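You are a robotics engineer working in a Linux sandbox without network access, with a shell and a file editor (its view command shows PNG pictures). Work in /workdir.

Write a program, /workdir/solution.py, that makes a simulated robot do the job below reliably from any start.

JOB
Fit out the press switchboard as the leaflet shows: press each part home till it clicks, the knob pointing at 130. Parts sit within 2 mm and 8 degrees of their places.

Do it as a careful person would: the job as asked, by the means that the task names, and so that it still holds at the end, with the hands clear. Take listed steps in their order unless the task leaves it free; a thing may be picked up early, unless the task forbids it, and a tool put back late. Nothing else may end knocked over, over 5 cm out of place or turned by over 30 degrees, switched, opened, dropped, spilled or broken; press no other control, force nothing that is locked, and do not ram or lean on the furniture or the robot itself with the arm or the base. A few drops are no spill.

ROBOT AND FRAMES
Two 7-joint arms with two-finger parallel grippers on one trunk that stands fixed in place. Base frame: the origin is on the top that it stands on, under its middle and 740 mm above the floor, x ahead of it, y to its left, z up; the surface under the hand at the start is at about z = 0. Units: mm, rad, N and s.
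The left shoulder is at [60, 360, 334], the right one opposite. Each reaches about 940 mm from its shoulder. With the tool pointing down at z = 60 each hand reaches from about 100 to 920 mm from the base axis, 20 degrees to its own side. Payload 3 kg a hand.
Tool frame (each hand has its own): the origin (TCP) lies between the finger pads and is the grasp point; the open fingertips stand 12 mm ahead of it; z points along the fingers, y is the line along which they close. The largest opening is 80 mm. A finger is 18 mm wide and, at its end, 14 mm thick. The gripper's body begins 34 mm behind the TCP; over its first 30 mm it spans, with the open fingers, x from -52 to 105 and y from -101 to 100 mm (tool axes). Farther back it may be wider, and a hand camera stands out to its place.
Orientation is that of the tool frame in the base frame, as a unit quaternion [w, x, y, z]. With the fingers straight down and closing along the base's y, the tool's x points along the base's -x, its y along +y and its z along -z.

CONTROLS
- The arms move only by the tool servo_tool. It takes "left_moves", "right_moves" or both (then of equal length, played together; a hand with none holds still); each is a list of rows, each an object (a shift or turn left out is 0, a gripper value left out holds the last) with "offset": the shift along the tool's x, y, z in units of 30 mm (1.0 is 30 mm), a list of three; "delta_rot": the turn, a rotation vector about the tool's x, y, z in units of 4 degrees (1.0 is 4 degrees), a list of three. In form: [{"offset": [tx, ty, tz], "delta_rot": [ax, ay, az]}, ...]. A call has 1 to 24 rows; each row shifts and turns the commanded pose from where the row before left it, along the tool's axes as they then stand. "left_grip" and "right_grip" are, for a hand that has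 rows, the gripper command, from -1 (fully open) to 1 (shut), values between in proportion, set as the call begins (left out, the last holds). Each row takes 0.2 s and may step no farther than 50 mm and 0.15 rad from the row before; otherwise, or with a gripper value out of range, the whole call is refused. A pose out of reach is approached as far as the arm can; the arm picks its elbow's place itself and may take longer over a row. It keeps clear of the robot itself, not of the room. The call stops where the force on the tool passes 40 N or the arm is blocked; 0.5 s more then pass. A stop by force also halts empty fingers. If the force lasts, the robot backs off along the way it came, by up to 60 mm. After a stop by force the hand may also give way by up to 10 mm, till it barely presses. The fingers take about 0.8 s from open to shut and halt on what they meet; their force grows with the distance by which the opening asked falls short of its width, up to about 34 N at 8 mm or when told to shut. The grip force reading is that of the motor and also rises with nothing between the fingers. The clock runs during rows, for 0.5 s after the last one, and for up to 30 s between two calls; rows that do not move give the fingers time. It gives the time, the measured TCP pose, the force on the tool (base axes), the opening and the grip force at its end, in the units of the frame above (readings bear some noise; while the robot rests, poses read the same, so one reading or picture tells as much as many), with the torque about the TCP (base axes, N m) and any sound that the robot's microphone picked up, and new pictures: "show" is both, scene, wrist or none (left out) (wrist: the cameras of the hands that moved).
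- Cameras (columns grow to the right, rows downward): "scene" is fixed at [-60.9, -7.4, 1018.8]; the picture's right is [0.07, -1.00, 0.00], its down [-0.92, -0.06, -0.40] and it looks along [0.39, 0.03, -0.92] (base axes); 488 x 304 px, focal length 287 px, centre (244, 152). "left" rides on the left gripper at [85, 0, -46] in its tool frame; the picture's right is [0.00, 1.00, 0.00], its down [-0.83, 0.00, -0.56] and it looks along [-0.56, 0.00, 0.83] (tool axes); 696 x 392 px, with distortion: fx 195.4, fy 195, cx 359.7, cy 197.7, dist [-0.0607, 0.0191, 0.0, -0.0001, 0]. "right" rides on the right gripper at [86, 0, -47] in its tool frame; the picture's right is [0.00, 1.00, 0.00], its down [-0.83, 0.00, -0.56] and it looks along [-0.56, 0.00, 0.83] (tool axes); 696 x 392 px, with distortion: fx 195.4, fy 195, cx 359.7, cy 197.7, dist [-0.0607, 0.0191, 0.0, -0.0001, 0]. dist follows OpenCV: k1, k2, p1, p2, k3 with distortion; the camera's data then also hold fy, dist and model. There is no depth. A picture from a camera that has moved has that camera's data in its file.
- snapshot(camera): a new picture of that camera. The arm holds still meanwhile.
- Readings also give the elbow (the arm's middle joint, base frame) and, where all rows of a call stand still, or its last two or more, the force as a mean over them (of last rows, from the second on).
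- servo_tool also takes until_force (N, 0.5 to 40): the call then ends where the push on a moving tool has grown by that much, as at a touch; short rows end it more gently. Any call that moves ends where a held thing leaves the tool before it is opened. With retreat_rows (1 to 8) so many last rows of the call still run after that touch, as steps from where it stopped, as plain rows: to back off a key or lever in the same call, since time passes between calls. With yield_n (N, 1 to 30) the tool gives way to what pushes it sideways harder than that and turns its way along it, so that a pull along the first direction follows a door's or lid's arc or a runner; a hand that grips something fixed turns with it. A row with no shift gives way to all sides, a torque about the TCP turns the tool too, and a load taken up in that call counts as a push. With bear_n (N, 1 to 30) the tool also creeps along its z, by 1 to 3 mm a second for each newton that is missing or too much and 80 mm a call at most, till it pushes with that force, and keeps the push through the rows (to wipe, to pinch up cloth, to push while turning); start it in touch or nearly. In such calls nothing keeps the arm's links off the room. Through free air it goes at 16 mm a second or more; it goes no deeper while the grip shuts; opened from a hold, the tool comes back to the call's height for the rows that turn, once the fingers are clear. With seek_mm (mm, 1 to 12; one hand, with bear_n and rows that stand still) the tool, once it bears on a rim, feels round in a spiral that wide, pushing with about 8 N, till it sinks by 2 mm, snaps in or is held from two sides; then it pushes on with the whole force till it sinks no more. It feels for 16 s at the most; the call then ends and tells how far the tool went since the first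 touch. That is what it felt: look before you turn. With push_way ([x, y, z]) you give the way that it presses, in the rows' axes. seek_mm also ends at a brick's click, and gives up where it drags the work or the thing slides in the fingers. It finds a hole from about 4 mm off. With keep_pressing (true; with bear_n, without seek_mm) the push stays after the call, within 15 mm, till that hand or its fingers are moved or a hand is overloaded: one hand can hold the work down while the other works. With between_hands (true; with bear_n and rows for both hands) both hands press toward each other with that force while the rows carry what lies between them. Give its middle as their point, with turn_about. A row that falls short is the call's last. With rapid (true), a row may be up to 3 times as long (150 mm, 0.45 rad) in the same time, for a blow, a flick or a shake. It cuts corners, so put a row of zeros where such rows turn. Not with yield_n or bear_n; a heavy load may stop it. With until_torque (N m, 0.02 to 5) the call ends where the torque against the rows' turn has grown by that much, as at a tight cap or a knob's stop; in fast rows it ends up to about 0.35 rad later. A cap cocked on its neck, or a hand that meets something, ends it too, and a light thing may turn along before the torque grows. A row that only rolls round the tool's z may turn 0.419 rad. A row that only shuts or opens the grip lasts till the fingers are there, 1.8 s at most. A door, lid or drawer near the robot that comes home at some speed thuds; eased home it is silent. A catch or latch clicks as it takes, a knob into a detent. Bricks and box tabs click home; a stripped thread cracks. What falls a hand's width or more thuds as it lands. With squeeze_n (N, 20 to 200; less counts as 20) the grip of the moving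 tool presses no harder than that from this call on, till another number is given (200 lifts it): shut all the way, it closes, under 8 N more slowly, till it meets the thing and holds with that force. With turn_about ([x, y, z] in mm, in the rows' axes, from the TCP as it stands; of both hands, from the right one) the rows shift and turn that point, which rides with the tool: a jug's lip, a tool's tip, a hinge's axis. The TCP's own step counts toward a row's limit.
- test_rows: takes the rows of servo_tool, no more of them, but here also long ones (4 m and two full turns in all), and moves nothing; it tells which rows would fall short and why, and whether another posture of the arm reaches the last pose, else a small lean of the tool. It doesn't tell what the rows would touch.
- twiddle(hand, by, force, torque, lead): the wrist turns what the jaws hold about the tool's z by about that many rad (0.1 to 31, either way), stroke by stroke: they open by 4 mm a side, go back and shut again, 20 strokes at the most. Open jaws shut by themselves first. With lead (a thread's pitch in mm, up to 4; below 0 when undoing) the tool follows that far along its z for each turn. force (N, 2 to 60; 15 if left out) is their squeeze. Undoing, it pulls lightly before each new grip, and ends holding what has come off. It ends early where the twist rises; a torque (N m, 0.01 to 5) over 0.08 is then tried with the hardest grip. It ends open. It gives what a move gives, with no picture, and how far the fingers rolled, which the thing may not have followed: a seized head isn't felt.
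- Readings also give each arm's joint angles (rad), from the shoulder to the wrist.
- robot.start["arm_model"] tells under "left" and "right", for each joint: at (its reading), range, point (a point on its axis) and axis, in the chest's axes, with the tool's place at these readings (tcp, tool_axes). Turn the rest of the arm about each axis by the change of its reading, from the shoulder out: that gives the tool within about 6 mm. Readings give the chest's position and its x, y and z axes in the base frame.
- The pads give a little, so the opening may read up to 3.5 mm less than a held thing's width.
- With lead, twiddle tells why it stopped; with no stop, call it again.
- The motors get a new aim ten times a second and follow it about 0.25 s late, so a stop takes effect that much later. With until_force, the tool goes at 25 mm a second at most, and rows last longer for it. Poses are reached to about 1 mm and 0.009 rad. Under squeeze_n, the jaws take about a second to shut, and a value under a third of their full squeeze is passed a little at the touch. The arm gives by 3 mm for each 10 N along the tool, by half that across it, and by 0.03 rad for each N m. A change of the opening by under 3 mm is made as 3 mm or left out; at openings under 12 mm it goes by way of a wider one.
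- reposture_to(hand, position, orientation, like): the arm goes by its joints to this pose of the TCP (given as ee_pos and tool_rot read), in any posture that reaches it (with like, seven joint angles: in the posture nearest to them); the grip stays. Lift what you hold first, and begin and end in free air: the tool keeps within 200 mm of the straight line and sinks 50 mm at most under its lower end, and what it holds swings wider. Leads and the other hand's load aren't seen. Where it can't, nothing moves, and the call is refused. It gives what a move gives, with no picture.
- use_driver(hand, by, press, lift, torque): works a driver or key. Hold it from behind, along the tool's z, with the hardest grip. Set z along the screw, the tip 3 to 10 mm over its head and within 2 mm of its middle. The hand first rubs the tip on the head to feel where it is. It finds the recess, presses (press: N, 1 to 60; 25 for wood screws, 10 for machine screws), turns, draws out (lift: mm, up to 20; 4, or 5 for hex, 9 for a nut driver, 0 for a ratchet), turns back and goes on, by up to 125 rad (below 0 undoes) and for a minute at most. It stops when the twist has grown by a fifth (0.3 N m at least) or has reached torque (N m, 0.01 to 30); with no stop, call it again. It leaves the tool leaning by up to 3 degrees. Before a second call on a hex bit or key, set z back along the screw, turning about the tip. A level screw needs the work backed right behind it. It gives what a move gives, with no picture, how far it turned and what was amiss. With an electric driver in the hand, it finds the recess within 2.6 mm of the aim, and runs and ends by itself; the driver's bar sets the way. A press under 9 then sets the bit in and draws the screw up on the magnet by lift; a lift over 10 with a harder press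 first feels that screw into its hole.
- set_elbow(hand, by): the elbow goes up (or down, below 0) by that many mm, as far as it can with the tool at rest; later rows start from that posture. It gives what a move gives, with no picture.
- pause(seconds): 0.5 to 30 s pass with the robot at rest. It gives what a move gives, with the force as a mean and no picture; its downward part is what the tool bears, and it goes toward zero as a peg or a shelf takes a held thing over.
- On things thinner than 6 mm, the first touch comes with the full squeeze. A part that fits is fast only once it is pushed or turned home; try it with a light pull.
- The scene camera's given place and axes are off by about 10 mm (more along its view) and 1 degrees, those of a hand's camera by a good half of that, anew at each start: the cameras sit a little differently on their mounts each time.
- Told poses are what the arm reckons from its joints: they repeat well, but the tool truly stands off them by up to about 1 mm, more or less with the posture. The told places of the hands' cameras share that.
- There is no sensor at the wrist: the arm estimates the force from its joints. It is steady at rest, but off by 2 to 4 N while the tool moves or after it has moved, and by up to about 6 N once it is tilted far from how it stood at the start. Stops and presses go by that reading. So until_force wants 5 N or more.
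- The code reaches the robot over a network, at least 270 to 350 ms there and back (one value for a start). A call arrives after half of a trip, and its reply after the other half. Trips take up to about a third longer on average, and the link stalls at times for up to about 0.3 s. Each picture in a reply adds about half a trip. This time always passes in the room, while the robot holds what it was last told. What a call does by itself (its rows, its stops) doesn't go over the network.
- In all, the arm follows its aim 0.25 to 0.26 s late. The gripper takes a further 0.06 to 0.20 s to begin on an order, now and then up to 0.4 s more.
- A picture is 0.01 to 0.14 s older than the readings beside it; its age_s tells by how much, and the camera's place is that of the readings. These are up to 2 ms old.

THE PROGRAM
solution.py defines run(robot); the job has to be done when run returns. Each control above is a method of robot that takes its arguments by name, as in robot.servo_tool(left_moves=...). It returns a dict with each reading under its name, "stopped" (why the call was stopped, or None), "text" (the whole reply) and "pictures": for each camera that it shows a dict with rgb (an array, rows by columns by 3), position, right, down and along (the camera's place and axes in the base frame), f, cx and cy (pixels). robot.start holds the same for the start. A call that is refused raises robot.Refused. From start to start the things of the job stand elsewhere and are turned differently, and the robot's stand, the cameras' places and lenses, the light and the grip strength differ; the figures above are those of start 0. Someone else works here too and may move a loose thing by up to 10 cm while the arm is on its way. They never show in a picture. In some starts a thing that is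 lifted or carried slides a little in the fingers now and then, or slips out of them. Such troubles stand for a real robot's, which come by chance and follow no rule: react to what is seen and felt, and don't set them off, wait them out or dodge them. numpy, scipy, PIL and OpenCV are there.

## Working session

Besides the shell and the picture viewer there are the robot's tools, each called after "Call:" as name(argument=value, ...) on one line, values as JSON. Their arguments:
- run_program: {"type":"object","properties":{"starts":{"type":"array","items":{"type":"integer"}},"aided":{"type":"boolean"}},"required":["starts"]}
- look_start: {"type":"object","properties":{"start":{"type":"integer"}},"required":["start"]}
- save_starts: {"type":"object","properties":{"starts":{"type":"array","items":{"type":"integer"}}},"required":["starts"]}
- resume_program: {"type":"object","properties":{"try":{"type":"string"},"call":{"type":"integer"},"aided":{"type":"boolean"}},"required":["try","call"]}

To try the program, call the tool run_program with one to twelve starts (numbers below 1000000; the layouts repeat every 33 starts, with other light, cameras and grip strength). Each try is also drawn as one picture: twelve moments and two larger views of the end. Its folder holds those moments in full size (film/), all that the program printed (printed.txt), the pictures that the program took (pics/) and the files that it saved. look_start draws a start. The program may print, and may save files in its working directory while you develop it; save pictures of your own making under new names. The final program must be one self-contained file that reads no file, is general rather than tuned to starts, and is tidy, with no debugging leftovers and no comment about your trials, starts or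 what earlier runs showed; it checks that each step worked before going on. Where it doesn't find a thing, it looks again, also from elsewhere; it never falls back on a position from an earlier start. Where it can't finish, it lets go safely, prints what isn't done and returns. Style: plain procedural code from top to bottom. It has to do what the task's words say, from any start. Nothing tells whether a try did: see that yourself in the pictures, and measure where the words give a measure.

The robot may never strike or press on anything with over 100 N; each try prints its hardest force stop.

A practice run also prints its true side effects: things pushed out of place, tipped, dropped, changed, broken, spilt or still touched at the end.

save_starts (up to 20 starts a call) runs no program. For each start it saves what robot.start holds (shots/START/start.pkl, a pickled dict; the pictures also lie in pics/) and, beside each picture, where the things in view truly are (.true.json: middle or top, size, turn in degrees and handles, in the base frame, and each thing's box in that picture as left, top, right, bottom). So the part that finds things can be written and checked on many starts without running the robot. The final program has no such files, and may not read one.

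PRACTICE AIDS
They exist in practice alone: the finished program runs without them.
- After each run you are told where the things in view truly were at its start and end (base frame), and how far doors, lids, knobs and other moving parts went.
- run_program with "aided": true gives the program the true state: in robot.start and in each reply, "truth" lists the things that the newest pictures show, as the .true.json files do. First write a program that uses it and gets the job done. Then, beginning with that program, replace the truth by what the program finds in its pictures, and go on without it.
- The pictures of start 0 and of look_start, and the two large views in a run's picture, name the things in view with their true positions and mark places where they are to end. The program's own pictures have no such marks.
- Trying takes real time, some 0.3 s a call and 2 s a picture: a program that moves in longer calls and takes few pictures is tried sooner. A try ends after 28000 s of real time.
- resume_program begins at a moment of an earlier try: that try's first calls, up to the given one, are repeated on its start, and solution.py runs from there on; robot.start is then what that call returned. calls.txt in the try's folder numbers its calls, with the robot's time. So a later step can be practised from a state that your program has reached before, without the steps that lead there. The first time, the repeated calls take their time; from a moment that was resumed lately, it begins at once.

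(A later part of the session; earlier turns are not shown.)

```bash
cd /workdir; cat dev/p6_task.py
```

```text
# ---------------------------------------------------------------- looking round

# Where the camera is held and what it is turned to, in the switchboard's frame, for the left hand; mirrored for the right.
BOARD_VIEWS = [((-40, 250, 300), (-20, 220, 0)), ((0, 130, 220), (20, 10, 60)), ((-110, 0, 220), (10, 0, 60)),
               ((90, 20, 230), (20, 20, 60)), ((0, -120, 230), (20, 0, 60)), ((120, 120, 220), (20, 30, 60)),
               ((-110, 150, 240), (0, 40, 60)), ((20, 100, 300), (0, 70, 60))]
SEARCH_VIEWS = [[((-40, 300, 300), (-40, 290, 0)), ((-140, 110, 280), (-100, 130, 0))],
                [((60, 370, 250), (40, 380, 0)), ((-170, 350, 250), (-170, 350, 0)), ((70, 150, 260), (80, 130, 0))],
                [((-60, 520, 330), (-60, 520, 0)), ((-220, 170, 330), (-250, 170, 0)), ((120, 240, 300), (200, 220, 0))]]


def look(job, hand, eye, target):
    """A view from a place toward a target; None if the hand can't get there."""
    for _, joints, tool in viewpoints(job, hand, np.array(eye, float), target, airspace(job))[:3]:
        if travel(job, hand, joints, tool):
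            return take_view(job, hand)
    return None


def look_on_board(job, hand, side, eye, target):
    mirror = [1, 1 if side == "left" else -1, 1]
    return look(job, hand, *carry(job["board"], np.array([eye, target]) * mirror))


def calibrate(job, hand, views):
    """Fit the hand camera's mount and the switchboard's pose to views all round it; the pose, or None."""
    level = pose(job["board"][:3, 3] * [1, 1, 0], about(2, turn_vector(job["board"][:3, :3])[2]))
    ground, good, places = [(UNDERLAY + [TABLE], level)], [], []
    for view in itertools.chain(list(views), (look_on_board(job, hand, hand, *ends) for ends in BOARD_VIEWS)):
        if view:
            views += [view] * all(view is not known for known in views)
            fits = [fit(job, [view], SWITCHBOARD, shifted(level, way * view["told"][:3, 2]), ground, (20, 14, 10, 7, 5, 3, 2))
                    for way in (-12, 0, 12)]
            board, share, _ = max(fits, key=lambda result: result[2])
            good, places = (good + [view], places + [board[:3, 3]]) if share > 0.35 else (good, places)
            if len(good) == 6:
                break
    while len(good) > 2:
        system = np.vstack([np.hstack([np.eye(3), -view["told"][:3, :3]]) for view in good])
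        ties = np.diag([0, 0, 0.3, 0.05, 0.05, 0.03])
        both = np.linalg.solve(system.T @ system + ties ** 2, system.T @ np.concatenate(places))
        misses = np.linalg.norm((system @ both).reshape(-1, 3) - places, axis=1)
        if misses.max() < 4:
            job["mount"][hand] = pose(both[3:])
            board, share, _ = fit(job, good, SWITCHBOARD, pose(both[:3], level[:3, :3]), ground, (7, 5, 3, 2, 2),
                                  np.diag([20, 20, 2, 0.003, 0.003, 0.1]), level, calibrate=True)
            log(job, "calibrated", hand, len(good), "%.2f" % share, misses, board[:3, 3], job["mount"][hand][:3, 3])  # DEV
            return board if share > 0.3 else None
        del good[misses.argmax()], places[misses.argmax()]
    return None


def find_board(job):
    """Find the switchboard and bring both hands' reckoning into line with it; the views taken, or None."""
    for hand, y in (("right", -220), ("left", 150), ("right", -480), ("left", 400), ("right", -50)):
        job["board"], job["mount"][hand] = None, pose()
        views = list(filter(None, [look(job, hand, [300, y, 450], [365, y, 0])]))
        board, match = spot_board(job, views[0]) if views else (None, 0)
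        if match > 0.5:
            job["board"] = board
            job["board"] = calibrate(job, hand, views)
        if job["board"] is not None:
            break
    else:
        return None
    hand, more = other(hand), []
    board = calibrate(job, hand, more)
    if board is None:
        job["hands"] = [other(hand)]
        return views
    shift = job["shift"][hand] = job["board"][:3, 3] - board[:3, 3]
    job["aim"][hand] = shifted(job["aim"][hand], shift)
    return views + [{**view, "told": shifted(view["told"], shift), "tool": shifted(view["tool"], shift)} for view in more]


def close_ups(job, place):
    """Views of a place from different sides, one after the other, by the hand that gets round it more easily."""
    blocks, bench, choices = airspace(job), bench_of(job), []
    for hand in job["hands"]:
        ways = []
        for angle in np.arange(8) * np.pi / 4:
            for slope, distance in ((0.6, 160), (0.35, 200)):
                back = about(2, angle) @ about(1, slope) @ UP
                hidden = cast(bench, place + back * distance, -back[None])[0][0] < distance - 25
                found = [] if hidden else viewpoints(job, hand, place + back * distance, place, blocks)
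                if found:
                    ways.append((found[0][0] + 4 * (0.6 - slope), angle, *found[0][1:]))
                    break
        order = []
        while ways:
            order.append(min(ways, key=lambda way: way[0] + 8 * max([np.cos(way[1] - taken[1]) for taken in order] + [0])))
            ways = [way for way in ways if way is not order[-1]]
        parked = np.abs(joints_of(job, hand) - PARKED).max() < 0.4
        choices.append((sum(way[0] for way in order[:3]) + 6 * max(0, 4 - len(order)) + 3 * parked, hand, order))
    _, hand, order = min(choices, key=lambda choice: choice[0])
    for _, _, joints, tool in order:
        if travel(job, hand, joints, tool):
            yield take_view(job, hand)


def measure(job, part, place, guess=None):
    """Take the part's exact pose from close views of a place; False if it isn't there."""
    views = []
    for view in close_ups(job, place):
        views.append(view)
        if len(views) == 1 and guess is None and not touching_planes(job, views, part, place):
            break
        if len(views) >= (4 if part["kind"] == "knob" else 3):
            at, share = pose_from_views(job, views, part, place, guess)
            log(job, "measured", part["kind"], view["hand"], "%.2f" % share, at is not None and (carry(inverse(job["board"]), middle_of(part["kind"], at)), -at[2, :3], job["dev"]))  # DEV
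            if share > 0.27:
                lowest = min(carry(at, HULLS[part["kind"]]["points"]), key=lambda point: point[2])
                sunk = ground_under(job["board"], lowest) - lowest[2]
                part["pose"] = shifted(at, UP * sunk * (0 < sunk < 5))
                return True
            if share < 0.15 or len(views) > 4:
                break
    return False


def search_views(job, stage):
    views = []
    for side in sorted(HANDS, key=lambda hand: -np.abs(joints_of(job, hand) - PARKED).max()):
        for places in SEARCH_VIEWS[stage]:
            views += [look_on_board(job, side, side, *places) or look_on_board(job, other(side), side, *places)]
    return list(filter(None, views))


def find_parts(job, needed, views=()):
    """Measure every loose part whose pose isn't known, looking farther and farther for those of the needed kind."""
    views = list(views)
    for part in job["parts"]:
        if part["pose"] is None and part["guess"] is not None:
            measure(job, part, middle_of(part["kind"], part["guess"]), part["guess"])
        part["guess"] = None
    for stage in range(len(SEARCH_VIEWS) + 1):
        lost = [part for part in job["parts"] if part["pose"] is None]
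        if not lost or (stage > 1 and all(part["kind"] != needed for part in lost)):
            return
        if stage < len(SEARCH_VIEWS) and (stage or not views):
            views += search_views(job, stage)
        elif stage:
            views = search_views(job, 0) + search_views(job, 1)
        for part in lost:
            places = [place for score, place in sightings(job, views, part)[:2 + stage] if score > 0.06]
            log(job, "sightings", part["kind"], [carry(inverse(job["board"]), place)[:2] for place in places])  # DEV
            any(measure(job, part, place) for place in places)


def forget(part, guess):
    part["pose"], part["guess"] = None, guess


def still_there(job, view, part):
    """The part's pose as a new view shows it; None if the view shows that it has been moved."""
    at, share, evidence = fit(job, [view], SHAPES[part["kind"]], part["pose"], scenery(job, part), (4, 2, 2),
                              np.diag([1.5, 1.5, 0.3, 0.005, 0.005, 0.02]))
    log(job, "  still", part["kind"], "%.2f %.0f" % (share, evidence), brief(at, part["pose"]))  # DEV
    if (share < 0.2 and evidence < -8) or gap(at, part["pose"])[0] > 5:
        return None
    return at if share > 0.25 else part["pose"]


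# ---------------------------------------------------------------- handling the parts

def reach(job, hand, tool, height, posture):
    """Bring the tool to a height over a pose, in a posture from which it can go straight down to it."""
    above = shifted(tool, height * UP)
    if np.all(np.less(gap(job["aim"][hand], above), (40, 0.25))):
        if move(job, hand, above, 10, until_force=15) and in_reach(job, hand, tool):
            return True
    for near, pull in ((posture, 3), (joints_of(job, hand), 0.5), (PARKED, 0.25)):
        joints = best_posture(hand, [above, tool], obstacles(job), near, pull)[0]
        if joints is None or let_slip(job, hand):
            return False
        if travel(job, hand, joints, above) and in_reach(job, hand, shifted(tool, -1.5 * UP)):
            return True
    return False


def settle(job, hand, goal):
    """Take out what is left of the tool's distance from a goal."""
    miss = goal[:3, 3] - measured(job, hand)[:3, 3]
    if 0.35 < np.linalg.norm(miss) < 4:
        move(job, hand, shifted(job["aim"][hand], miss))


def rise(job, hand, height):
    """Lift the tool; where the arm can't go straight up, on a slant away from its foot."""
    start = job["aim"][hand]
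    away = unit((start[:3, 3] - SHOULDER[hand]) * [1, 1, 0])
    for slant in (0, 0, 0.2, 0.5):
        move(job, hand, shifted(start, height * (UP + slant * away)), 15)
        if measured(job, hand)[2, 3] > start[2, 3] + height - 8:
            return
        log(job, "rise failed", hand, job["now"]["stopped"], brief(measured(job, hand), start))  # DEV


def pick(job, part, leg):
    """Take the part as planned, unless it or a neighbour has been moved; True if it is in the hand."""
    hand, grasp, tool = leg["hand"], leg["grasp"], leg["pick"]
    set_opening(job, hand, grasp["spread"])
    if not reach(job, hand, tool, LIFT, leg["postures"][0]):
        job["failed"].append((hand, tool))
        return False
    view = take_view(job, hand)
    near = [thing for thing in loose_parts(job) if gap(thing["pose"], tool)[0] < 200]
    poses = [still_there(job, view, thing) for thing in near]
    for thing, at in zip(near, poses):
        if at is None and not thing["doubted"]:
            forget(thing, thing["pose"])
        elif at is not None and thing is part:
            tool = at @ inverse(part["pose"]) @ tool
        thing["doubted"] = at is None
    if any(thing["pose"] is None for thing in near):
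        return False
    forget(part, part["pose"])
    move(job, hand, shifted(tool, 40 * UP), until_force=15)
    if not job["now"]["stopped"]:
        move(job, hand, tool, 8, until_force=15)
    log(job, "  at pick", brief(measured(job, hand), tool), job["now"]["stopped"], job["now"][hand + "_force"])  # DEV
    if gap(measured(job, hand), tool)[0] < 3:
        settle(job, hand, tool)
        set_opening(job, hand, 0)
        log(job, "  gripped", opening(job, hand), grasp["width"], job["now"][hand + "_force"])  # DEV
        if abs(opening(job, hand) - grasp["width"]) < 3 + 0.12 * grasp["width"]:
            job["held"][hand] = opening(job, hand)
            move(job, hand, shifted(tool, 14 * UP), 7, until_force=12)
            log(job, "  lifted", brief(measured(job, hand), tool), job["now"]["stopped"], job["now"][hand + "_force"])  # DEV
            if measured(job, hand)[2, 3] > tool[2, 3] + 10:
                rise(job, hand, LIFT - 14)
                return True
            job["held"][hand] = None
        set_opening(job, hand, grasp["spread"])
    job["failed"].append((hand, tool))
    rise(job, hand, tool[2, 3] + LIFT - job["aim"][hand][2, 3])
    return False


def has_slid(job, view, part, grasp):
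    """Whether a view shows that the held part no longer sits in the hand as it was taken."""
    at, axes = view["tool"] @ inverse(grasp), view["tool"][:3, :3]
    spread = np.kron(np.eye(2), axes) * [1, 0.8, 1, 0.005, 0.01, 0.005]
    fits = [fit(job, [view], SHAPES[part["kind"]], shifted(at, axes @ shift), scenery(job, part), (3, 2, 2), spread, at)
            for shift in lattice((-1.5, 1.5), [0], (-1.5, 1.5))]
    _, share, evidence = max(fits, key=lambda result: result[2])
    log(job, "  in hand", "%.2f %.0f" % (share, evidence), "SLID" * bool(share < 0.25 and evidence < -8))  # DEV
    return share < 0.25 and evidence < -8


def board_correction(job, view, part, grasp):
    """The small move that takes the switchboard from its known pose to where this view shows it."""
    others = [(UNDERLAY + [TABLE], job["board"]), (SHAPES[part["kind"]], view["tool"] @ inverse(grasp))] + scenery(job, part)[1:]
    board, share, _ = fit(job, [view], SWITCHBOARD, job["board"], others, (3, 2, 2), np.diag([0.7, 0.7, 0.4, 0.001, 0.001, 0.003]))
    log(job, "  board", "%.2f" % share, brief(board, job["board"]))  # DEV
    return board @ inverse(job["board"]) if share > 0.3 else pose()


def clicked(job):
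    return any(word in sound for sound in job["heard"] for word in ("snap", "click"))


def aim_pointer(job, part, hand, grasp):
    """The tool's pose in the held knob's frame, with the knob turned as its pointer now shows."""
    view = take_view(job, hand)
    at = view["tool"] @ inverse(grasp)
    spread = np.kron(np.eye(2), at[:3, :3]) * [0.5, 0.5, 0.5, 0.01, 0.01, 0.3]
    fits = [fit(job, [view], SHAPES["knob"], start, scenery(job, part), (2, 2, 2), spread)
            for start in (at, pointer_turned(job, [view], at))]
    found, share, _ = max(fits, key=lambda result: result[2])
    log(job, "  pointer", [(round(r[2]), np.degrees(turn_vector((inverse(at) @ r[0])[:3, :3]))[2].round(1)) for r in fits], "%.2f" % share)  # DEV
    return inverse(found) @ view["tool"] if share > 0.27 else grasp


def feel_in(job, part, hand, grasp, target, width):
    """Feel the held part into its socket, searching so many mm wide; how far it then stands above its seat."""
    height = (19 if part["kind"] == "cover" else 14) * UP
    move(job, hand, shifted(target @ grasp["tool"], height), 10, until_force=15)
    for _ in range(3 if part["kind"] == "knob" else 0):
        before, grasp["tool"] = grasp["tool"].copy(), aim_pointer(job, part, hand, grasp["tool"])
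        move(job, hand, shifted(target @ grasp["tool"], height), 10, until_force=15)
        if gap(before, grasp["tool"])[1] < 0.05:
            break
    tool = target @ grasp["tool"]
    lead = shifted(tool, height)
    settle(job, hand, lead)
    log(job, "  at lead", brief(measured(job, hand), lead), job["now"]["stopped"])  # DEV
    hold_still(job, hand, 10, bear_n=12, seek_mm=width, push_way=(-tool[2, :3]).tolist())
    job["aim"][hand] = measured(job, hand)
    log(job, "  pushed", brief(measured(job, hand), tool), job["heard"], job["now"]["stopped"], job["now"]["text"][-330:].replace("\n", " / "))  # DEV
    return (measured(job, hand)[:3, 3] - tool[:3, 3])[2]


def press_home(job, part):
    """Press on the top of a part that stands in its socket with the closed fingertips."""
    top = carry(part["pose"], [0, 0, HULLS[part["kind"]]["points"][:, 2].max() + 12])
    tools = np.array([pose(top, about(2, yaw) @ about(0, np.pi)) for yaw in np.arange(24) * np.pi / 12])
    blocks = obstacles(job, part)
    room = tightness(tools, np.zeros(len(tools)), np.zeros(len(tools)), blocks)
    ways = [(hand, tool, cost, *best_posture(hand, [shifted(tool, HOVER * UP), tool], blocks, joints_of(job, hand)))
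            for hand in job["hands"] for tool, cost in zip(tools, room) if np.isfinite(cost)]
    for hand, tool, _, joints, _ in sorted(ways, key=lambda way: way[2] + way[4])[:3]:
        set_opening(job, hand, 0)
        if joints is not None and reach(job, hand, tool, HOVER, joints):
            if move(job, hand, shifted(tool, 9 * UP), 10, until_force=15):
                move(job, hand, shifted(tool, -3 * UP), 1, until_force=6)
            log(job, "  touched", brief(measured(job, hand), tool), job["heard"], job["now"][hand + "_force"])  # DEV
            for force in (18, 30, 35):
                if not clicked(job):
                    hold_still(job, hand, 8, bear_n=force)
                    job["aim"][hand] = measured(job, hand)
            log(job, "  pressed", brief(measured(job, hand), tool), job["heard"], job["now"]["stopped"], job["now"][hand + "_force"])  # DEV
            rise(job, hand, HOVER + 20)
            return


def let_go(job, hand, spread, height):
    set_opening(job, hand, spread)
    job["held"][hand] = None
    rise(job, hand, height)


def lay_down(job, part, hand, grasp, tool):
    """Lower the held part toward a tool pose till it touches, and let go of it."""
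    if move(job, hand, shifted(tool, 35 * UP), 15, until_force=15):
        move(job, hand, shifted(tool, 0.5 * UP), 6, until_force=10)
    log(job, "  laid", brief(measured(job, hand), tool), job["now"]["stopped"])  # DEV
    forget(part, tool @ inverse(grasp["tool"]))
    let_go(job, hand, grasp["spread"], LIFT)


def seat_part(job, part, hand, grasp, seat):
    """Put the part that is held over its socket in, let go and press it home; False if it didn't go in."""
    for width in (4, 7):
        view = take_view(job, hand)
        if has_slid(job, view, part, grasp["tool"]):
            return False
        job["heard"].clear()
        target = board_correction(job, view, part, grasp["tool"]) @ seat
        proud = feel_in(job, part, hand, grasp, target, width)
        if let_slip(job, hand):
            return False
        if clicked(job) or proud < 6:
            let_go(job, hand, grasp["width"] + 8, HOVER + 20)
            part["pose"] = target
            if not clicked(job):
                press_home(job, part)
            part["seated"] = clicked(job)
            if not part["seated"]:
                forget(part, shifted(target, proud * UP))
            return True
        rise(job, hand, HOVER - proud)
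    return False


def deliver(job, part, leg):
    """Carry the held part to its target, and seat it or lay it down there; plan anew where that fails."""
    hand, grasp, first, may_seat = leg["hand"], leg["grasp"].copy(), leg, True
    for _ in range(5):
        tool = leg["target"] @ grasp["tool"]
        if not reach(job, hand, tool, HOVER if leg["seated"] else LIFT, leg["postures"][1]):
            job["failed"] += [(hand, tool)] * (not let_slip(job, hand))
        elif not leg["seated"]:
            return lay_down(job, part, hand, grasp, tool)
        elif seat_part(job, part, hand, grasp, leg["target"]):
            return
        else:
            may_seat = False
        if let_slip(job, hand):
            break
        grasp["cost"], grasp["pick"] = 0, first["pick"]
        held = {**part, "pose": measured(job, hand) @ inverse(grasp["tool"])}
        leg = plan_leg(job, held, np.array([grasp]), [hand], may_seat)
        log(job, "replan", describe(job, leg))  # DEV
        if not leg:
            break
    back = not let_slip(job, hand) and reach(job, hand, first["pick"], LIFT, first["postures"][0])
    below = shifted(measured(job, hand), (5 - measured(job, hand)[2, 3]) * UP)
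    log(job, "gave up", part["kind"], opening(job, hand), back, measured(job, hand)[:3, 3], job["heard"], job["now"]["stopped"])  # DEV
    if let_slip(job, hand):
        job["held"][hand] = None
        forget(part, shifted(below, 15 * UP) @ inverse(grasp["tool"]))
        rise(job, hand, max(0, 140 - measured(job, hand)[2, 3]))
    else:
        lay_down(job, part, hand, grasp, first["pick"] if back else below)


def fit_part(job, kind):
    """Get a part of this kind into its seat; True once it has clicked home."""
    job["reserved"] = []
    for _ in range(14):
        find_parts(job, kind)
        part, leg = next_leg(job, kind)
        if not leg:
            return False
        if pick(job, part, leg):
            deliver(job, part, leg)
        if part["seated"]:
            return True
    return False


def start_job(robot):
    job = {"robot": robot, "now": robot.start, "heard": [], "failed": [], "board": None, "hands": HANDS, "to do": list(SEATS),
           "held": dict.fromkeys(HANDS), "shift": dict.fromkeys(HANDS, np.zeros(3)), "mount": dict.fromkeys(HANDS, pose()),
           "parts": [{"kind": kind, "pose": None, "guess": None, "doubted": False, "seated": False} for kind, _ in SEATS]}
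    job["aim"] = {hand: measured(job, hand) for hand in HANDS}
    job["camera to tool"] = {hand: inverse(told_camera(robot.start["pictures"][hand])) @ job["aim"][hand] for hand in HANDS}
    return job


def run(robot):
    job = start_job(robot)
    for hand in HANDS:
        x, y, _ = job["aim"][hand][:3, 3]
        if x > 420:
            move(job, hand, pose([420, y + 0.35 * (SHOULDER[hand][1] - y), 370], job["aim"][hand][:3, :3]), 30)
    views = find_board(job)
    to_do = job["to do"]
    if views:
        find_parts(job, to_do[0][0], views)
        while to_do and fit_part(job, to_do[0][0]):
            to_do.pop(0)
    for hand in HANDS:
        travel(job, hand, PARKED)
    print("Not done: " + ", ".join(kind for kind, _ in to_do) if to_do else "All parts have clicked home.")
```

```bash
cd /workdir; cat dev/p1_geom.py dev/devtools.py dev/p3_arm.py
```

```text
"""Fit out the press switchboard: two fuse carriers, relay, timer, two lamps, knob and cover.

The hand cameras are calibrated on the switchboard. Then, in the leaflet's order, each part is located by
fitting its shape to pictures, taken in a grip that lets it be turned upright, measured again in the hand,
felt into its socket, pressed home and checked. A part that no grip can bring there is first laid down anew.
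Lengths are in mm, angles in rad, poses are 4 x 4 matrices.
"""
import functools
import itertools

import cv2
import numpy as np
from scipy.spatial import ConvexHull, cKDTree
from scipy.spatial.transform import Rotation

HANDS = ("left", "right")
UP = np.array([0.0, 0.0, 1.0])


# ---------------------------------------------------------------- poses

def unit(v):
    v = np.asarray(v, float)
    return v / np.maximum(np.linalg.norm(v, axis=-1, keepdims=True), 1e-12)


def turn(vector):
    return Rotation.from_rotvec(vector).as_matrix()


def turn_vector(rot):
    return Rotation.from_matrix(rot).as_rotvec()


def about(axis, angle):
    """Turns about x (0), y (1) or z (2), for one angle or an array of them."""
    c, s = np.cos(angle), np.sin(angle)
    i, j = (axis + 1) % 3, (axis + 2) % 3
    rot = np.zeros(np.shape(angle) + (3, 3))
    rot[..., axis, axis] = 1
    rot[..., i, i], rot[..., i, j], rot[..., j, i], rot[..., j, j] = c, -s, s, c
    return rot


def pose(position=(0, 0, 0), rot=None):
    out = np.eye(4)
    out[:3, 3] = position
    if rot is not None:
        out[:3, :3] = rot
    return out


def inverse(a):
    return pose(-a[:3, :3].T @ a[:3, 3], a[:3, :3].T)


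def carry(a, points):
    return np.asarray(points, float) @ a[:3, :3].T + a[:3, 3]


def shifted(a, by):
    return pose(a[:3, 3] + by, a[:3, :3])


def nudged(frame, change, centre):
    """A pose after a shift and a turn about a centre, both given in the base axes."""
    rot = turn(change[3:])
    return pose(centre + rot @ (frame[:3, 3] - centre) + change[:3], rot @ frame[:3, :3])


def gap(a, b):
    """Distance and angle between two poses."""
    return np.linalg.norm(a[:3, 3] - b[:3, 3]), np.linalg.norm(turn_vector(a[:3, :3].T @ b[:3, :3]))


def lattice(*axes):
    return np.array(list(itertools.product(*axes)), float)


def block(low, high, frame=None):
    """A box-shaped obstacle: its pose and half sizes."""
    low, high = np.array(low, float), np.array(high, float)
    middle = pose((low + high) / 2)
    return (middle if frame is None else frame @ middle), (high - low) / 2


def clearance(points, blocks, radii=0.0, far=60.0):
    """For point sets (..., n, 3), the least distance of each set from the blocks, up to far."""
    flat = points.reshape(-1, 3).astype(np.float32)
    reach = far + np.max(radii)
    least = np.full(len(flat), reach, np.float32)
    low, high = flat.min(0) - reach, flat.max(0) + reach
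    for frame, half in blocks:
        span = np.abs(frame[:3, :3]) @ half
        if np.any(frame[:3, 3] - span > high) or np.any(frame[:3, 3] + span < low):
            continue
        local = frame[:3, :3].T.astype(np.float32) @ flat.T
        local -= (frame[:3, 3] @ frame[:3, :3]).astype(np.float32)[:, None]
        over = np.abs(local) - half.astype(np.float32)[:, None]
        inside = np.minimum(over.max(0), 0)
        np.maximum(over, 0, out=over)
        np.minimum(least, np.sqrt((over * over).sum(0)) + inside, out=least)
    return np.minimum((least.reshape(points.shape[:-1]) - radii).min(-1), far)



import pickle, time as _time  # DEV
np.set_printoptions(precision=1, suppress=True, linewidth=170)  # DEV
NAMES = {'fuse': 'fuse', 'relay': 'relay', 'timer': 'timer', 'red lamp': 'red pilot', 'green lamp': 'green pilot', 'knob': 'knob', 'cover': 'cover'}  # DEV
def log(job, *words):  # DEV
    with open("log.txt", "a") as f: print("[%.0f|%.0f|v%d]" % (job["now"]["time"], _time.process_time(), job.get("count", 0)), *words, file=f)  # DEV
def keep_view(job, view):  # DEV
    job["count"] = job.get("count", 0) + 1  # DEV
    with open("views.pkl", "ab") as f: pickle.dump(({**view, "rgb": view["rgb"].astype(np.uint8)}, {k: job[k] for k in ("board", "mount", "shift", "held", "now", "aim", "camera to tool", "to do")} | {"parts": [{k: v for k, v in p.items() if k != "views"} for p in job["parts"]], "now": {k: v for k, v in job["now"].items() if k != "pictures"}}), f)  # DEV
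def brief(a, b):  # DEV
    return "%s %s" % (a[:3, 3] - b[:3, 3], np.degrees(turn_vector(a[:3, :3] @ b[:3, :3].T)))  # DEV
def describe(job, w):  # DEV
    f = lambda t: '%s%.0f' % ('c' if t[2, 0] < 0 else 'b', np.degrees(np.arccos(-t[2, 2]))) if t is not None else '-'  # DEV
    if not w: return "none"  # DEV
    b = w['target'] @ w['grasp']['tool']  # DEV
    s = '%s w%.0f cost %.1f %s>%s az%.0f' % (w['hand'], w['grasp']['width'], w['cost'], f(w['pick']), f(b), np.degrees(np.arctan2(-b[1, 2], -b[0, 2])))  # DEV
    return s + (' lay %s %s THEN %s' % (carry(inverse(job['board']), w['target'][:3, 3]).round(), -w['target'][2, :3], describe(job, w['onward'])) if 'onward' in w else '')  # DEV

# ---------------------------------------------------------------- the arms' geometry

SHOULDER = {"left": np.array([60.0, 360.0, 334.0]), "right": np.array([60.0, -360.0, 334.0])}
SENSE = {"left": np.array([-1, 1, -1, 1, -1, 1, -1.0]), "right": np.ones(7)}
UPPER_ARM, FOREARM, WRIST = np.array([82.5, 0, 316]), np.array([-82.5, 0, 384]), np.array([-88.0, 0, 207])
JOINT_LOW = np.array([-2.862, -1.728, -2.862, 0.105, -2.862, -0.576, -3.648])
JOINT_HIGH = np.array([2.862, 1.728, 2.862, 3.037, 2.862, 2.6, 2.077])
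PARKED = np.array([-1.1, -0.65, 0.0, 2.4, 0.0, 1.39, -0.8])
CAMERA = pose([85, 0, -46], np.array([[0, 1, 0], [-0.8266, 0, -0.5628], [-0.5628, 0, 0.8266]]).T)

# Balls (x, y, z, radius) that cover the links, each in the frame that it rides on.
LINK_BALLS = [np.array(balls, float) for balls in (
    [[-85, 0, -290, 85], [-10, 0, -280, 85], [0, 0, -190, 66], [0, 0, -110, 64]],
    [[0, -60, -10, 66], [0, 60, 0, 66], [0, 0, 0, 62]],
    [[0, 15, 85, 62], [0, 0, 165, 60], [20, 15, 240, 62], [82, 52, 316, 60], [82, -52, 316, 60]],
    [[-65, -15, 75, 62], [-82, 0, 160, 58]],
    [[0, 45, -160, 48], [0, 80, -85, 42], [0, 70, 0, 56], [0, 0, 0, 56]],
    [[-88, 0, -20, 52], [-88, 0, 25, 48], [-88, 0, 65, 46]],
    [[0, y, z, 30] for y in (-78, -39, 0, 39, 78) for z in (-58, -98)]
    + [[0, 65, -142, 30], [-42, 0, -66, 26], [88, 0, -64, 25], [50, 0, -86, 12]]
    + [[0, y, z, 15] for y in (-52, -18, 18, 52) for z in (-22, 0)])]
RADII = np.concatenate([balls[:, 3] for balls in LINK_BALLS])
LINK_OF = np.concatenate([[i] * len(balls) for i, balls in enumerate(LINK_BALLS)])
SELF_PAIRS = np.nonzero(LINK_OF[None] >= LINK_OF[:, None] + np.where(LINK_OF[:, None] < 2, 3, 4))


def hand_points(width):
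    """Points on the two fingers, opened to this width, and on the rest of the hand, in the tool frame."""
    sections = [(12, 7, 0, 13), (9.5, 9, 0, 14), (2, 9, 0, 14), (-6, 9, 0, 15), (-15, 10, 9, 21), (-25, 10.5, 12, 26),
                (-34, 10.5, 2, 26)]
    fingers = np.vstack([lattice((-x, 0, x), side * (width / 2 + np.linspace(inner, outer, 3)), [z])
                         for z, x, inner, outer in sections for side in (-1, 1)])
    along = np.linspace(-102, 102, 17)
    ring = np.linspace(0, 2 * np.pi, 12, endpoint=False)
    body = np.vstack([
        lattice((-17, 0, 17), along, [-34]), lattice((-20, 20), along, (-42, -58, -75, -92, -110)),
        lattice((-52, -42, -33), (-17, -6, 6, 17), [-46]), lattice([-52], (-17, -6, 6, 17), (-58, -70, -83)),
        carry(pose([88, 0, -63], CAMERA[:3, :3]), lattice((-15, 0, 15), (-13, 0, 13), (-13, 0, 13))),
        [[35, 0, -88], [50, 0, -82], [65, 0, -76]],
        np.column_stack([44 * np.cos(ring), 44 * np.sin(ring), np.full(12, -116)])])
    return fingers, body


def link_frames(hand, joints):
    """Places and axes of the links, from the foot to the tool, for postures (n, 7)."""
    q = np.atleast_2d(joints) * SENSE[hand]
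    shoulder = np.broadcast_to(SHOULDER[hand], (len(q), 3))
    first = about(2, q[:, 0])
    upper = first @ about(1, q[:, 1]) @ about(2, q[:, 2])
    elbow = shoulder + upper @ UPPER_ARM
    fore = upper @ about(1, q[:, 3])
    wrist = elbow + fore @ FOREARM
    fifth = fore @ about(2, q[:, 4])
    sixth = fifth @ about(1, q[:, 5])
    return [(shoulder, np.broadcast_to(np.eye(3), first.shape)), (shoulder, first), (shoulder, upper), (elbow, fore),
            (wrist, fifth), (wrist, sixth), (wrist + sixth @ WRIST, sixth @ about(2, q[:, 6]))]


def tool_pose(hand, joints):
    place, rot = link_frames(hand, joints)[-1]
    return pose(place[0], rot[0])


def ball_places(hand, joints):
    return np.concatenate([place[:, None] + balls[:, :3] @ rot.transpose(0, 2, 1)
                           for (place, rot), balls in zip(link_frames(hand, joints), LINK_BALLS)], 1)


def postures(hand, tool, steps=72):
    """All postures that reach a tool pose, for a row of angles of the last joint."""
    q7 = np.linspace(JOINT_LOW[6] + 0.08, JOINT_HIGH[6] - 0.08, steps) * SENSE[hand][6]
    sixth = tool[:3, :3] @ about(2, -q7)
    reach = tool[:3, 3] - sixth @ WRIST - SHOULDER[hand]
    a, b = np.linalg.norm(UPPER_ARM), np.linalg.norm(FOREARM)
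    cos_bend = ((reach ** 2).sum(1) - a * a - b * b) / (2 * a * b)
    q4 = np.arccos(np.clip(cos_bend, -1, 1)) + np.arctan2(82.5, 316) + np.arctan2(82.5, 384)
    in_fore = about(1, -q4) @ UPPER_ARM + FOREARM
    in_sixth = np.einsum("nji,nj->ni", sixth, reach)
    sin5 = -in_sixth[:, 1] / in_fore[:, 0]
    valid = (np.abs(cos_bend) < 1) & (np.abs(sin5) < 1)
    q4, q7, sixth, in_fore, in_sixth, sin5 = (v[valid] for v in (q4, q7, sixth, in_fore, in_sixth, sin5))
    found = []
    for q5 in (np.arcsin(sin5), np.pi - np.arcsin(sin5)):
        q6 = np.arctan2(in_fore[:, 0] * np.cos(q5), in_fore[:, 2]) - np.arctan2(in_sixth[:, 0], in_sixth[:, 2])
        upper = sixth @ about(1, -q6) @ about(2, -q5) @ about(1, -q4)
        for s in (1, -1):
            found.append(np.column_stack([
                np.arctan2(s * upper[:, 1, 2], s * upper[:, 0, 2]), s * np.arccos(np.clip(upper[:, 2, 2], -1, 1)),
                np.arctan2(s * upper[:, 2, 1], -s * upper[:, 2, 0]), q4, q5, q6, q7]))
    q = np.vstack(found) * SENSE[hand]
    q[:, :6] = (q[:, :6] + np.pi) % (2 * np.pi) - np.pi
    return q[np.all((q > JOINT_LOW + 0.05) & (q < JOINT_HIGH - 0.05), axis=1)]


def joints_of(job, hand):
    return np.array(job["now"][hand + "_joint angles"])


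def other(hand):
    return HANDS[1 - HANDS.index(hand)]


def room_left(hand, joints, blocks, other_joints, links=7):
    """Least distance of the arm's first links from the room, and of the arm from itself and the other arm."""
    balls = ball_places(hand, joints).astype(np.float32)
    moving = (LINK_OF > 1) & (LINK_OF < links)
    to_room = clearance(balls[:, moving], blocks, RADII[moving])
    i, j = SELF_PAIRS
    to_self = (np.linalg.norm(balls[:, i] - balls[:, j], axis=2) - RADII[i] - RADII[j]).min(1)
    others = ball_places(other(hand), other_joints)[0].astype(np.float32)
    squares = (balls ** 2).sum(2)[:, :, None] + (others ** 2).sum(1) - 2 * balls @ others.T
    to_other = (np.sqrt(np.maximum(squares, 0)) - RADII[:, None] - RADII).min((1, 2))
    return to_room, np.minimum(to_self - 10, to_other - 40)


def strain(hand, joints, blocks):
    """How awkward postures are: near limits, stretched, elbow low or close to something. Infinite if unsafe."""
    to_room, to_robot = room_left(hand, joints, blocks, PARKED, links=6)
    margin = np.minimum(joints - JOINT_LOW, JOINT_HIGH - joints)
    frames = link_frames(hand, joints)
    cost = (np.maximum(0, 1 - margin / 0.35) ** 2).sum(1) * 2 + np.maximum(0, 1.2 - joints[:, 3]) * 3
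    cost += np.maximum(0, 560 - frames[3][0][:, 2]) / 200 + joints ** 2 @ [0.1, 0, 0.1, 0, 0.05, 0, 0]
    cost += np.maximum(0, 0.4 - joints[:, 5]) * 3
    across = -np.sign(SHOULDER[hand][1]) * frames[4][0][:, 1]
    cost += np.maximum(0, across - 120) / 70 + np.maximum(0, 45 - to_room) / 25 + np.maximum(0, 45 - to_robot) / 25
    return np.where((to_room > 12) & (to_robot > 12), cost, np.inf)


def rated_postures(hand, tools, blocks):
    """The postures at the first of some nearby tool poses from which the rest can be reached, and their strain."""
    costs = later = None
    for tool in tools[::-1]:
        q = postures(hand, tool)
        own = strain(hand, q, blocks) if len(q) else np.zeros(0)
        if later is not None:
            change = np.abs(q[:, None] - later[None]).max(2)
            onward = np.where(change < 0.7, costs + np.maximum(0, change - 0.3) * 3, np.inf)
            own = np.maximum(own, onward.min(1, initial=np.inf))
        costs, later = own[np.isfinite(own)], q[np.isfinite(own)]
        if not len(later):
            break
    return later, costs


def best_posture(hand, tools, blocks, near=PARKED, pull=0.25):
    """The easiest of those postures, drawn toward a given one, and its cost; None if there is none."""
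    q, costs = rated_postures(hand, tools, blocks)
    costs = costs + pull * np.linalg.norm(q - near, axis=1)
    return (q[costs.argmin()], costs.min()) if len(q) else (None, np.inf)


# ---------------------------------------------------------------- moving

def measured(job, hand):
    w, x, y, z = job["now"][hand + "_tool_rot"]
    return pose(job["now"][hand + "_ee_pos"] + job["shift"][hand], Rotation.from_quat([x, y, z, w]).as_matrix())


def opening(job, hand):
    return job["now"][hand + "_gripper_width"]


def let_slip(job, hand):
    """Whether a part that the hand had taken has left it."""
    return bool(job["held"][hand]) and opening(job, hand) < 0.3 * job["held"][hand]


def note_reply(job, hand, reply, aim):
    """Keep a reply and the pose that the hand is now told to hold; True if it got there."""
    job["now"] = reply
    if reply.get("heard"):
        job["heard"].append(str(reply["heard"]))
        log(job, "    heard", reply["heard"], __import__("sys")._getframe(2).f_code.co_name, __import__("sys")._getframe(3).f_code.co_name)  # DEV
    distance, angle = gap(aim, measured(job, hand))
    arrived = not reply["stopped"] and distance < 4 and angle < 0.04
    job["aim"][hand] = aim if arrived else measured(job, hand)
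    return arrived


def rows_through(job, hand, tools):
    steps = [inverse(a) @ b for a, b in zip([job["aim"][hand], *tools], tools)]
    return {hand + "_moves": [{"offset": (step[:3, 3] / 30).tolist(),
                               "delta_rot": (np.degrees(turn_vector(step[:3, :3])) / 4).tolist()} for step in steps]}


def line_to(job, hand, goal, step):
    """Poses on the straight line from the tool's to a goal, about step mm apart."""
    start = job["aim"][hand]
    distance, angle = gap(start, goal)
    count = int(np.clip(np.ceil(max(distance / step, angle / 0.1)), 1, 24))
    change = np.append(goal[:3, 3] - start[:3, 3], turn_vector(goal[:3, :3] @ start[:3, :3].T))
    return [nudged(start, change * (k + 1) / count, start[:3, 3]) for k in range(count)]


def follow(job, hand, tools, **options):
    """Take the tool through some poses, one a row; True if it got to the last."""
    return note_reply(job, hand, job["robot"].servo_tool(**rows_through(job, hand, tools), **options), tools[-1])


def move(job, hand, goal, step=20.0, **options):
    return follow(job, hand, line_to(job, hand, goal, step), **options)


def in_reach(job, hand, goal):
    """Whether the arm itself reckons that it can go straight to a goal."""
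    reply = job["robot"].test_rows(**rows_through(job, hand, line_to(job, hand, goal, 10)))
    if "fall short" in reply["text"]: log(job, "out of reach", hand, np.round(joints_of(job, hand), 2).tolist(), goal[:3, 3], reply["text"][:150])  # DEV
    return "fall short" not in reply["text"]


def hold_still(job, hand, rows=1, **options):
    return note_reply(job, hand, job["robot"].servo_tool(**{hand + "_moves": [{}] * rows}, **options), job["aim"][hand])


def set_opening(job, hand, width, **options):
    hold_still(job, hand, **{hand + "_grip": float(np.clip(1 - width / 40, -1, 1))}, **options)


def ways_free(job, hand, starts, ends, blocks):
    """Which straight ways through the joints keep clear, or as clear as their ends let them.

    A held part also stays low and over the bench.
    """
    share = np.linspace(0, 1, int(np.abs(ends - starts).max() / 0.09) + 3)
    q = (starts[:, None] * (1 - share[:, None]) + ends[:, None] * share[:, None]).reshape(-1, 7)
    rooms = list(room_left(hand, q, blocks, joints_of(job, other(hand))))
    if job["held"][hand]:
        place, rot = link_frames(hand, q)[-1]
        on_board = carry(inverse(job["board"]), place)
        rooms += [clearance((place + rot[:, :, 2] * 10)[:, None], blocks, 40.0),
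                  np.minimum(on_board - [-330, -480, 0], [300, 700, 450] - on_board).min(1)]
    free, slope = np.ones(len(starts), bool), 20 * np.maximum(np.abs(ends - starts).max(1, keepdims=True) - 0.5, 0)
    for room, wanted in zip(rooms, (30, 18, 15, 0)):
        room = room.reshape(len(starts), -1)
        easing = np.minimum(room[:, :1] + slope * share, room[:, -1:] + slope * (1 - share)) - 4
        free &= np.all(room >= np.minimum(wanted, easing), axis=1)
    return free


def shortened(job, hand, path, blocks):
    """A row of postures without those that can be left out; the first is dropped too."""
    if len(path) < 2:
        return []
    free = ways_free(job, hand, np.tile(path[0], (len(path) - 1, 1)), np.array(path[1:]), blocks)
    farthest = np.nonzero(free)[0].max(initial=0) + 1
    return [path[farthest]] + shortened(job, hand, path[farthest:], blocks)


def find_path(job, hand, start, goal, blocks):
    """Postures to go through, the goal last, found by growing trees from both ends; None if there is no way."""
    random, trees = np.random.default_rng(0), ([[start]], [[goal]])
    easy, tried = np.array([0, -0.1, 0, 2.0, 0, 1.1, 0]), set()
    for spread in np.linspace(0.1, 0.7, 10):
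        pairs = sorted(set(itertools.product(*(range(len(tree)) for tree in trees))) - tried,
                       key=lambda pair: np.linalg.norm(trees[0][pair[0]][-1] - trees[1][pair[1]][-1]))[:40]
        tried.update(pairs)
        joined = [trees[0][i] + trees[1][j][::-1] for i, j in pairs]
        ends = np.array([(trees[0][i][-1], trees[1][j][-1]) for i, j in pairs]).reshape(-1, 2, 7)
        free = ways_free(job, hand, ends[:, 0], ends[:, 1], blocks) if pairs else []
        if np.any(free):
            path = min(itertools.compress(joined, free), key=lambda p: np.linalg.norm(np.diff(p, axis=0), axis=1).sum())
            return shortened(job, hand, path, blocks)
        for tree in trees:
            share, lift = random.uniform(0, 1, (2, 50, 1))
            via = start * (1 - share) + goal * share
            via += (easy - via) * lift * [0.3, 1, 0.6, 1, 0.6, 1, 0] + random.normal(0, spread, via.shape)
            tips = np.array([branch[-1] for branch in tree])
            distances, nearest = cKDTree(tips).query(via)
            via = tips[nearest] + (via - tips[nearest]) * np.minimum(1, 1.2 / distances)[:, None]
            via = np.clip(via, JOINT_LOW + 0.15, JOINT_HIGH - 0.15)
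            to_room, to_robot = room_left(hand, via, blocks, joints_of(job, other(hand)))
            good = (to_room > 35) & (to_robot > 20) & ways_free(job, hand, tips[nearest], via, blocks)
            tree += [tree[k] + [q] for k, q in zip(nearest[good], via[good])]
    return None


def level_path(job, hand, start, goal, blocks):
    """Postures, the goal last, that carry the tool low and in short steps round the arm's foot; None if there are none."""
    ends, rots = link_frames(hand, np.array([start, goal]))[-1]
    count = int(max(np.linalg.norm(ends[1] - ends[0]) / 110, np.abs(goal - start).max() / 0.55)) + 2
    first, last = (ends - SHOULDER[hand]) @ [1, 1j, 0]
    for lift, (bulge, droop) in itertools.product((15, 35, 60, 90, 130), ((0, 0), (0.25, 0), (0.25, 0.6))):
        paths, costs = start[None, None], np.zeros(1)
        for share in np.arange(1, count) / count:
            place = first * (last / first) ** share * (1 + bulge * np.sin(np.pi * share))
            place = SHOULDER[hand] * [1, 1, 0] + [place.real, place.imag, ends[:, 2].max() + lift]
            rot = tool_pose(hand, start + (goal - start) * share)[:3, :3]
            ahead = rots[0, :, 2] * (1 - share) + rots[1, :, 2] * share - droop * UP
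            options = postures(hand, pose(place, Rotation.align_vectors([ahead], [rot[:, 2]])[0].as_matrix() @ rot))
            to_room, to_robot = room_left(hand, options, blocks, PARKED) if len(options) else (0, 0)
            options = options[(to_room > 25) & (to_robot > 15)].reshape(-1, 7)
            if not len(options):
                break
            totals = costs + ((options[:, None] - paths[:, -1]) ** 2).sum(2)
            paths, costs = np.concatenate([paths[totals.argmin(1)], options[:, None]], 1), totals.min(1)
        else:
            path = np.vstack([paths[(costs + ((paths[:, -1] - goal) ** 2).sum(1)).argmin()], goal])
            if np.abs(np.diff(path, axis=0)).max() < 1.9 and ways_free(job, hand, path[:-1], path[1:], blocks).all():
                return list(path[1:])
    return None


def glide(job, hand, joints, tool):
    """The tool's way of a move by the joints, gone in rows; given up where the elbow comes near something."""
    start = joints_of(job, hand)
    postures_on_way = np.linspace(start, joints, int(np.abs(joints - start) @ [20, 20, 15, 15, 8, 8, 8]) + 2)[1:]
    tools = [tool_pose(hand, q) for q in postures_on_way[:-1]] + [tool]
    for first in range(0, len(tools), 12):
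        arrived = follow(job, hand, tools[first:first + 12])
        if not arrived or room_left(hand, joints_of(job, hand), obstacles(job), PARKED, links=5)[0] < 20:
            log(job, "glide failed", hand, job["now"]["stopped"], brief(measured(job, hand), tools[min(first + 11, len(tools) - 1)]))  # DEV
            return False
    return True


def swing(job, hand, joints, tool):
    """One move by the joints, halved while the tool would stray far from a straight line."""
    start = joints_of(job, hand)
    places = link_frames(hand, np.linspace(start, joints, 9))[-1][0]
    stray = np.linalg.norm(places - np.linspace(places[0], places[-1], 9), axis=1).max()
    if stray > 150 or places[:, 2].min() < min(places[0, 2], places[-1, 2]) - 35:
        middle = (start + joints) / 2
        if not swing(job, hand, middle, tool_pose(hand, middle)):
            return False
    x, y, z, w = Rotation.from_matrix(tool[:3, :3]).as_quat().tolist()
    try:
        reply = job["robot"].reposture_to(hand=hand, position=(tool[:3, 3] - job["shift"][hand]).tolist(),
                                          orientation=[w, x, y, z], like=joints.tolist())
    except job["robot"].Refused:
        log(job, "refused", hand, np.round(start, 2).tolist(), np.round(joints, 2).tolist(), __import__("sys").exc_info()[1])  # DEV
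        return glide(job, hand, joints, tool)
    if reply["stopped"]:  # DEV
        log(job, "swing stopped", hand, np.round(joints, 2), reply[hand + "_joint angles"], reply["stopped"])  # DEV
    return note_reply(job, hand, reply, tool)


def travel(job, hand, joints, tool=None):
    """Bring the arm to a posture through free air, the other arm parked first; True if it got there."""
    if joints is not PARKED and np.abs(joints_of(job, other(hand)) - PARKED).max() > 0.4:
        travel(job, other(hand), PARKED)
    way = job, hand, joints_of(job, hand), joints, airspace(job)
    path = job["held"][hand] and level_path(*way) or find_path(*way)
    if job["held"][hand]: log(job, "  carry", level_path(*way) is not None, path and [tool_pose(hand, q)[:3, 3].round().tolist() for q in path])  # DEV
    if path is None:
        log(job, "no path", hand, np.round(joints_of(job, hand), 2).tolist(), np.round(joints, 2).tolist())  # DEV
        return False
    tools = [tool_pose(hand, q) for q in path[:-1]] + [tool_pose(hand, joints) if tool is None else tool]
    for q, at in zip(path, tools):
        before = joints_of(job, hand)
        if not swing(job, hand, q, at):
            if job["now"]["stopped"] and not let_slip(job, hand):
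                swing(job, hand, before, tool_pose(hand, before))
            return False
    return True


def viewpoints(job, hand, eye, target, blocks):
    """Ways to hold the camera at eye with the target in view and clear of the fingers, the easiest first."""
    ahead = unit(np.asarray(target, float) - eye)
    base = unit(np.cross(ahead, [0.3, 1, 0.1]))
    found = []
    for roll in np.arange(12) * np.pi / 6:
        right = turn(ahead * roll) @ base
        for nod in (0.05, 0.4):
            camera = pose(eye, np.column_stack([right, np.cross(ahead, right), ahead]) @ about(0, -nod))
            tool = camera @ inverse(CAMERA)
            tool[:3, :3] = turn(turn_vector(tool[:3, :3]))
            hand_balls = LINK_BALLS[-1]
            if clearance(carry(tool, hand_balls[:, :3]), blocks, hand_balls[:, 3]) < 22:
                continue
            joints, cost = best_posture(hand, [tool], blocks, joints_of(job, hand))
            if joints is not None:
                found.append((cost + nod, joints, tool))
    return sorted(found, key=lambda way: way[0])
```

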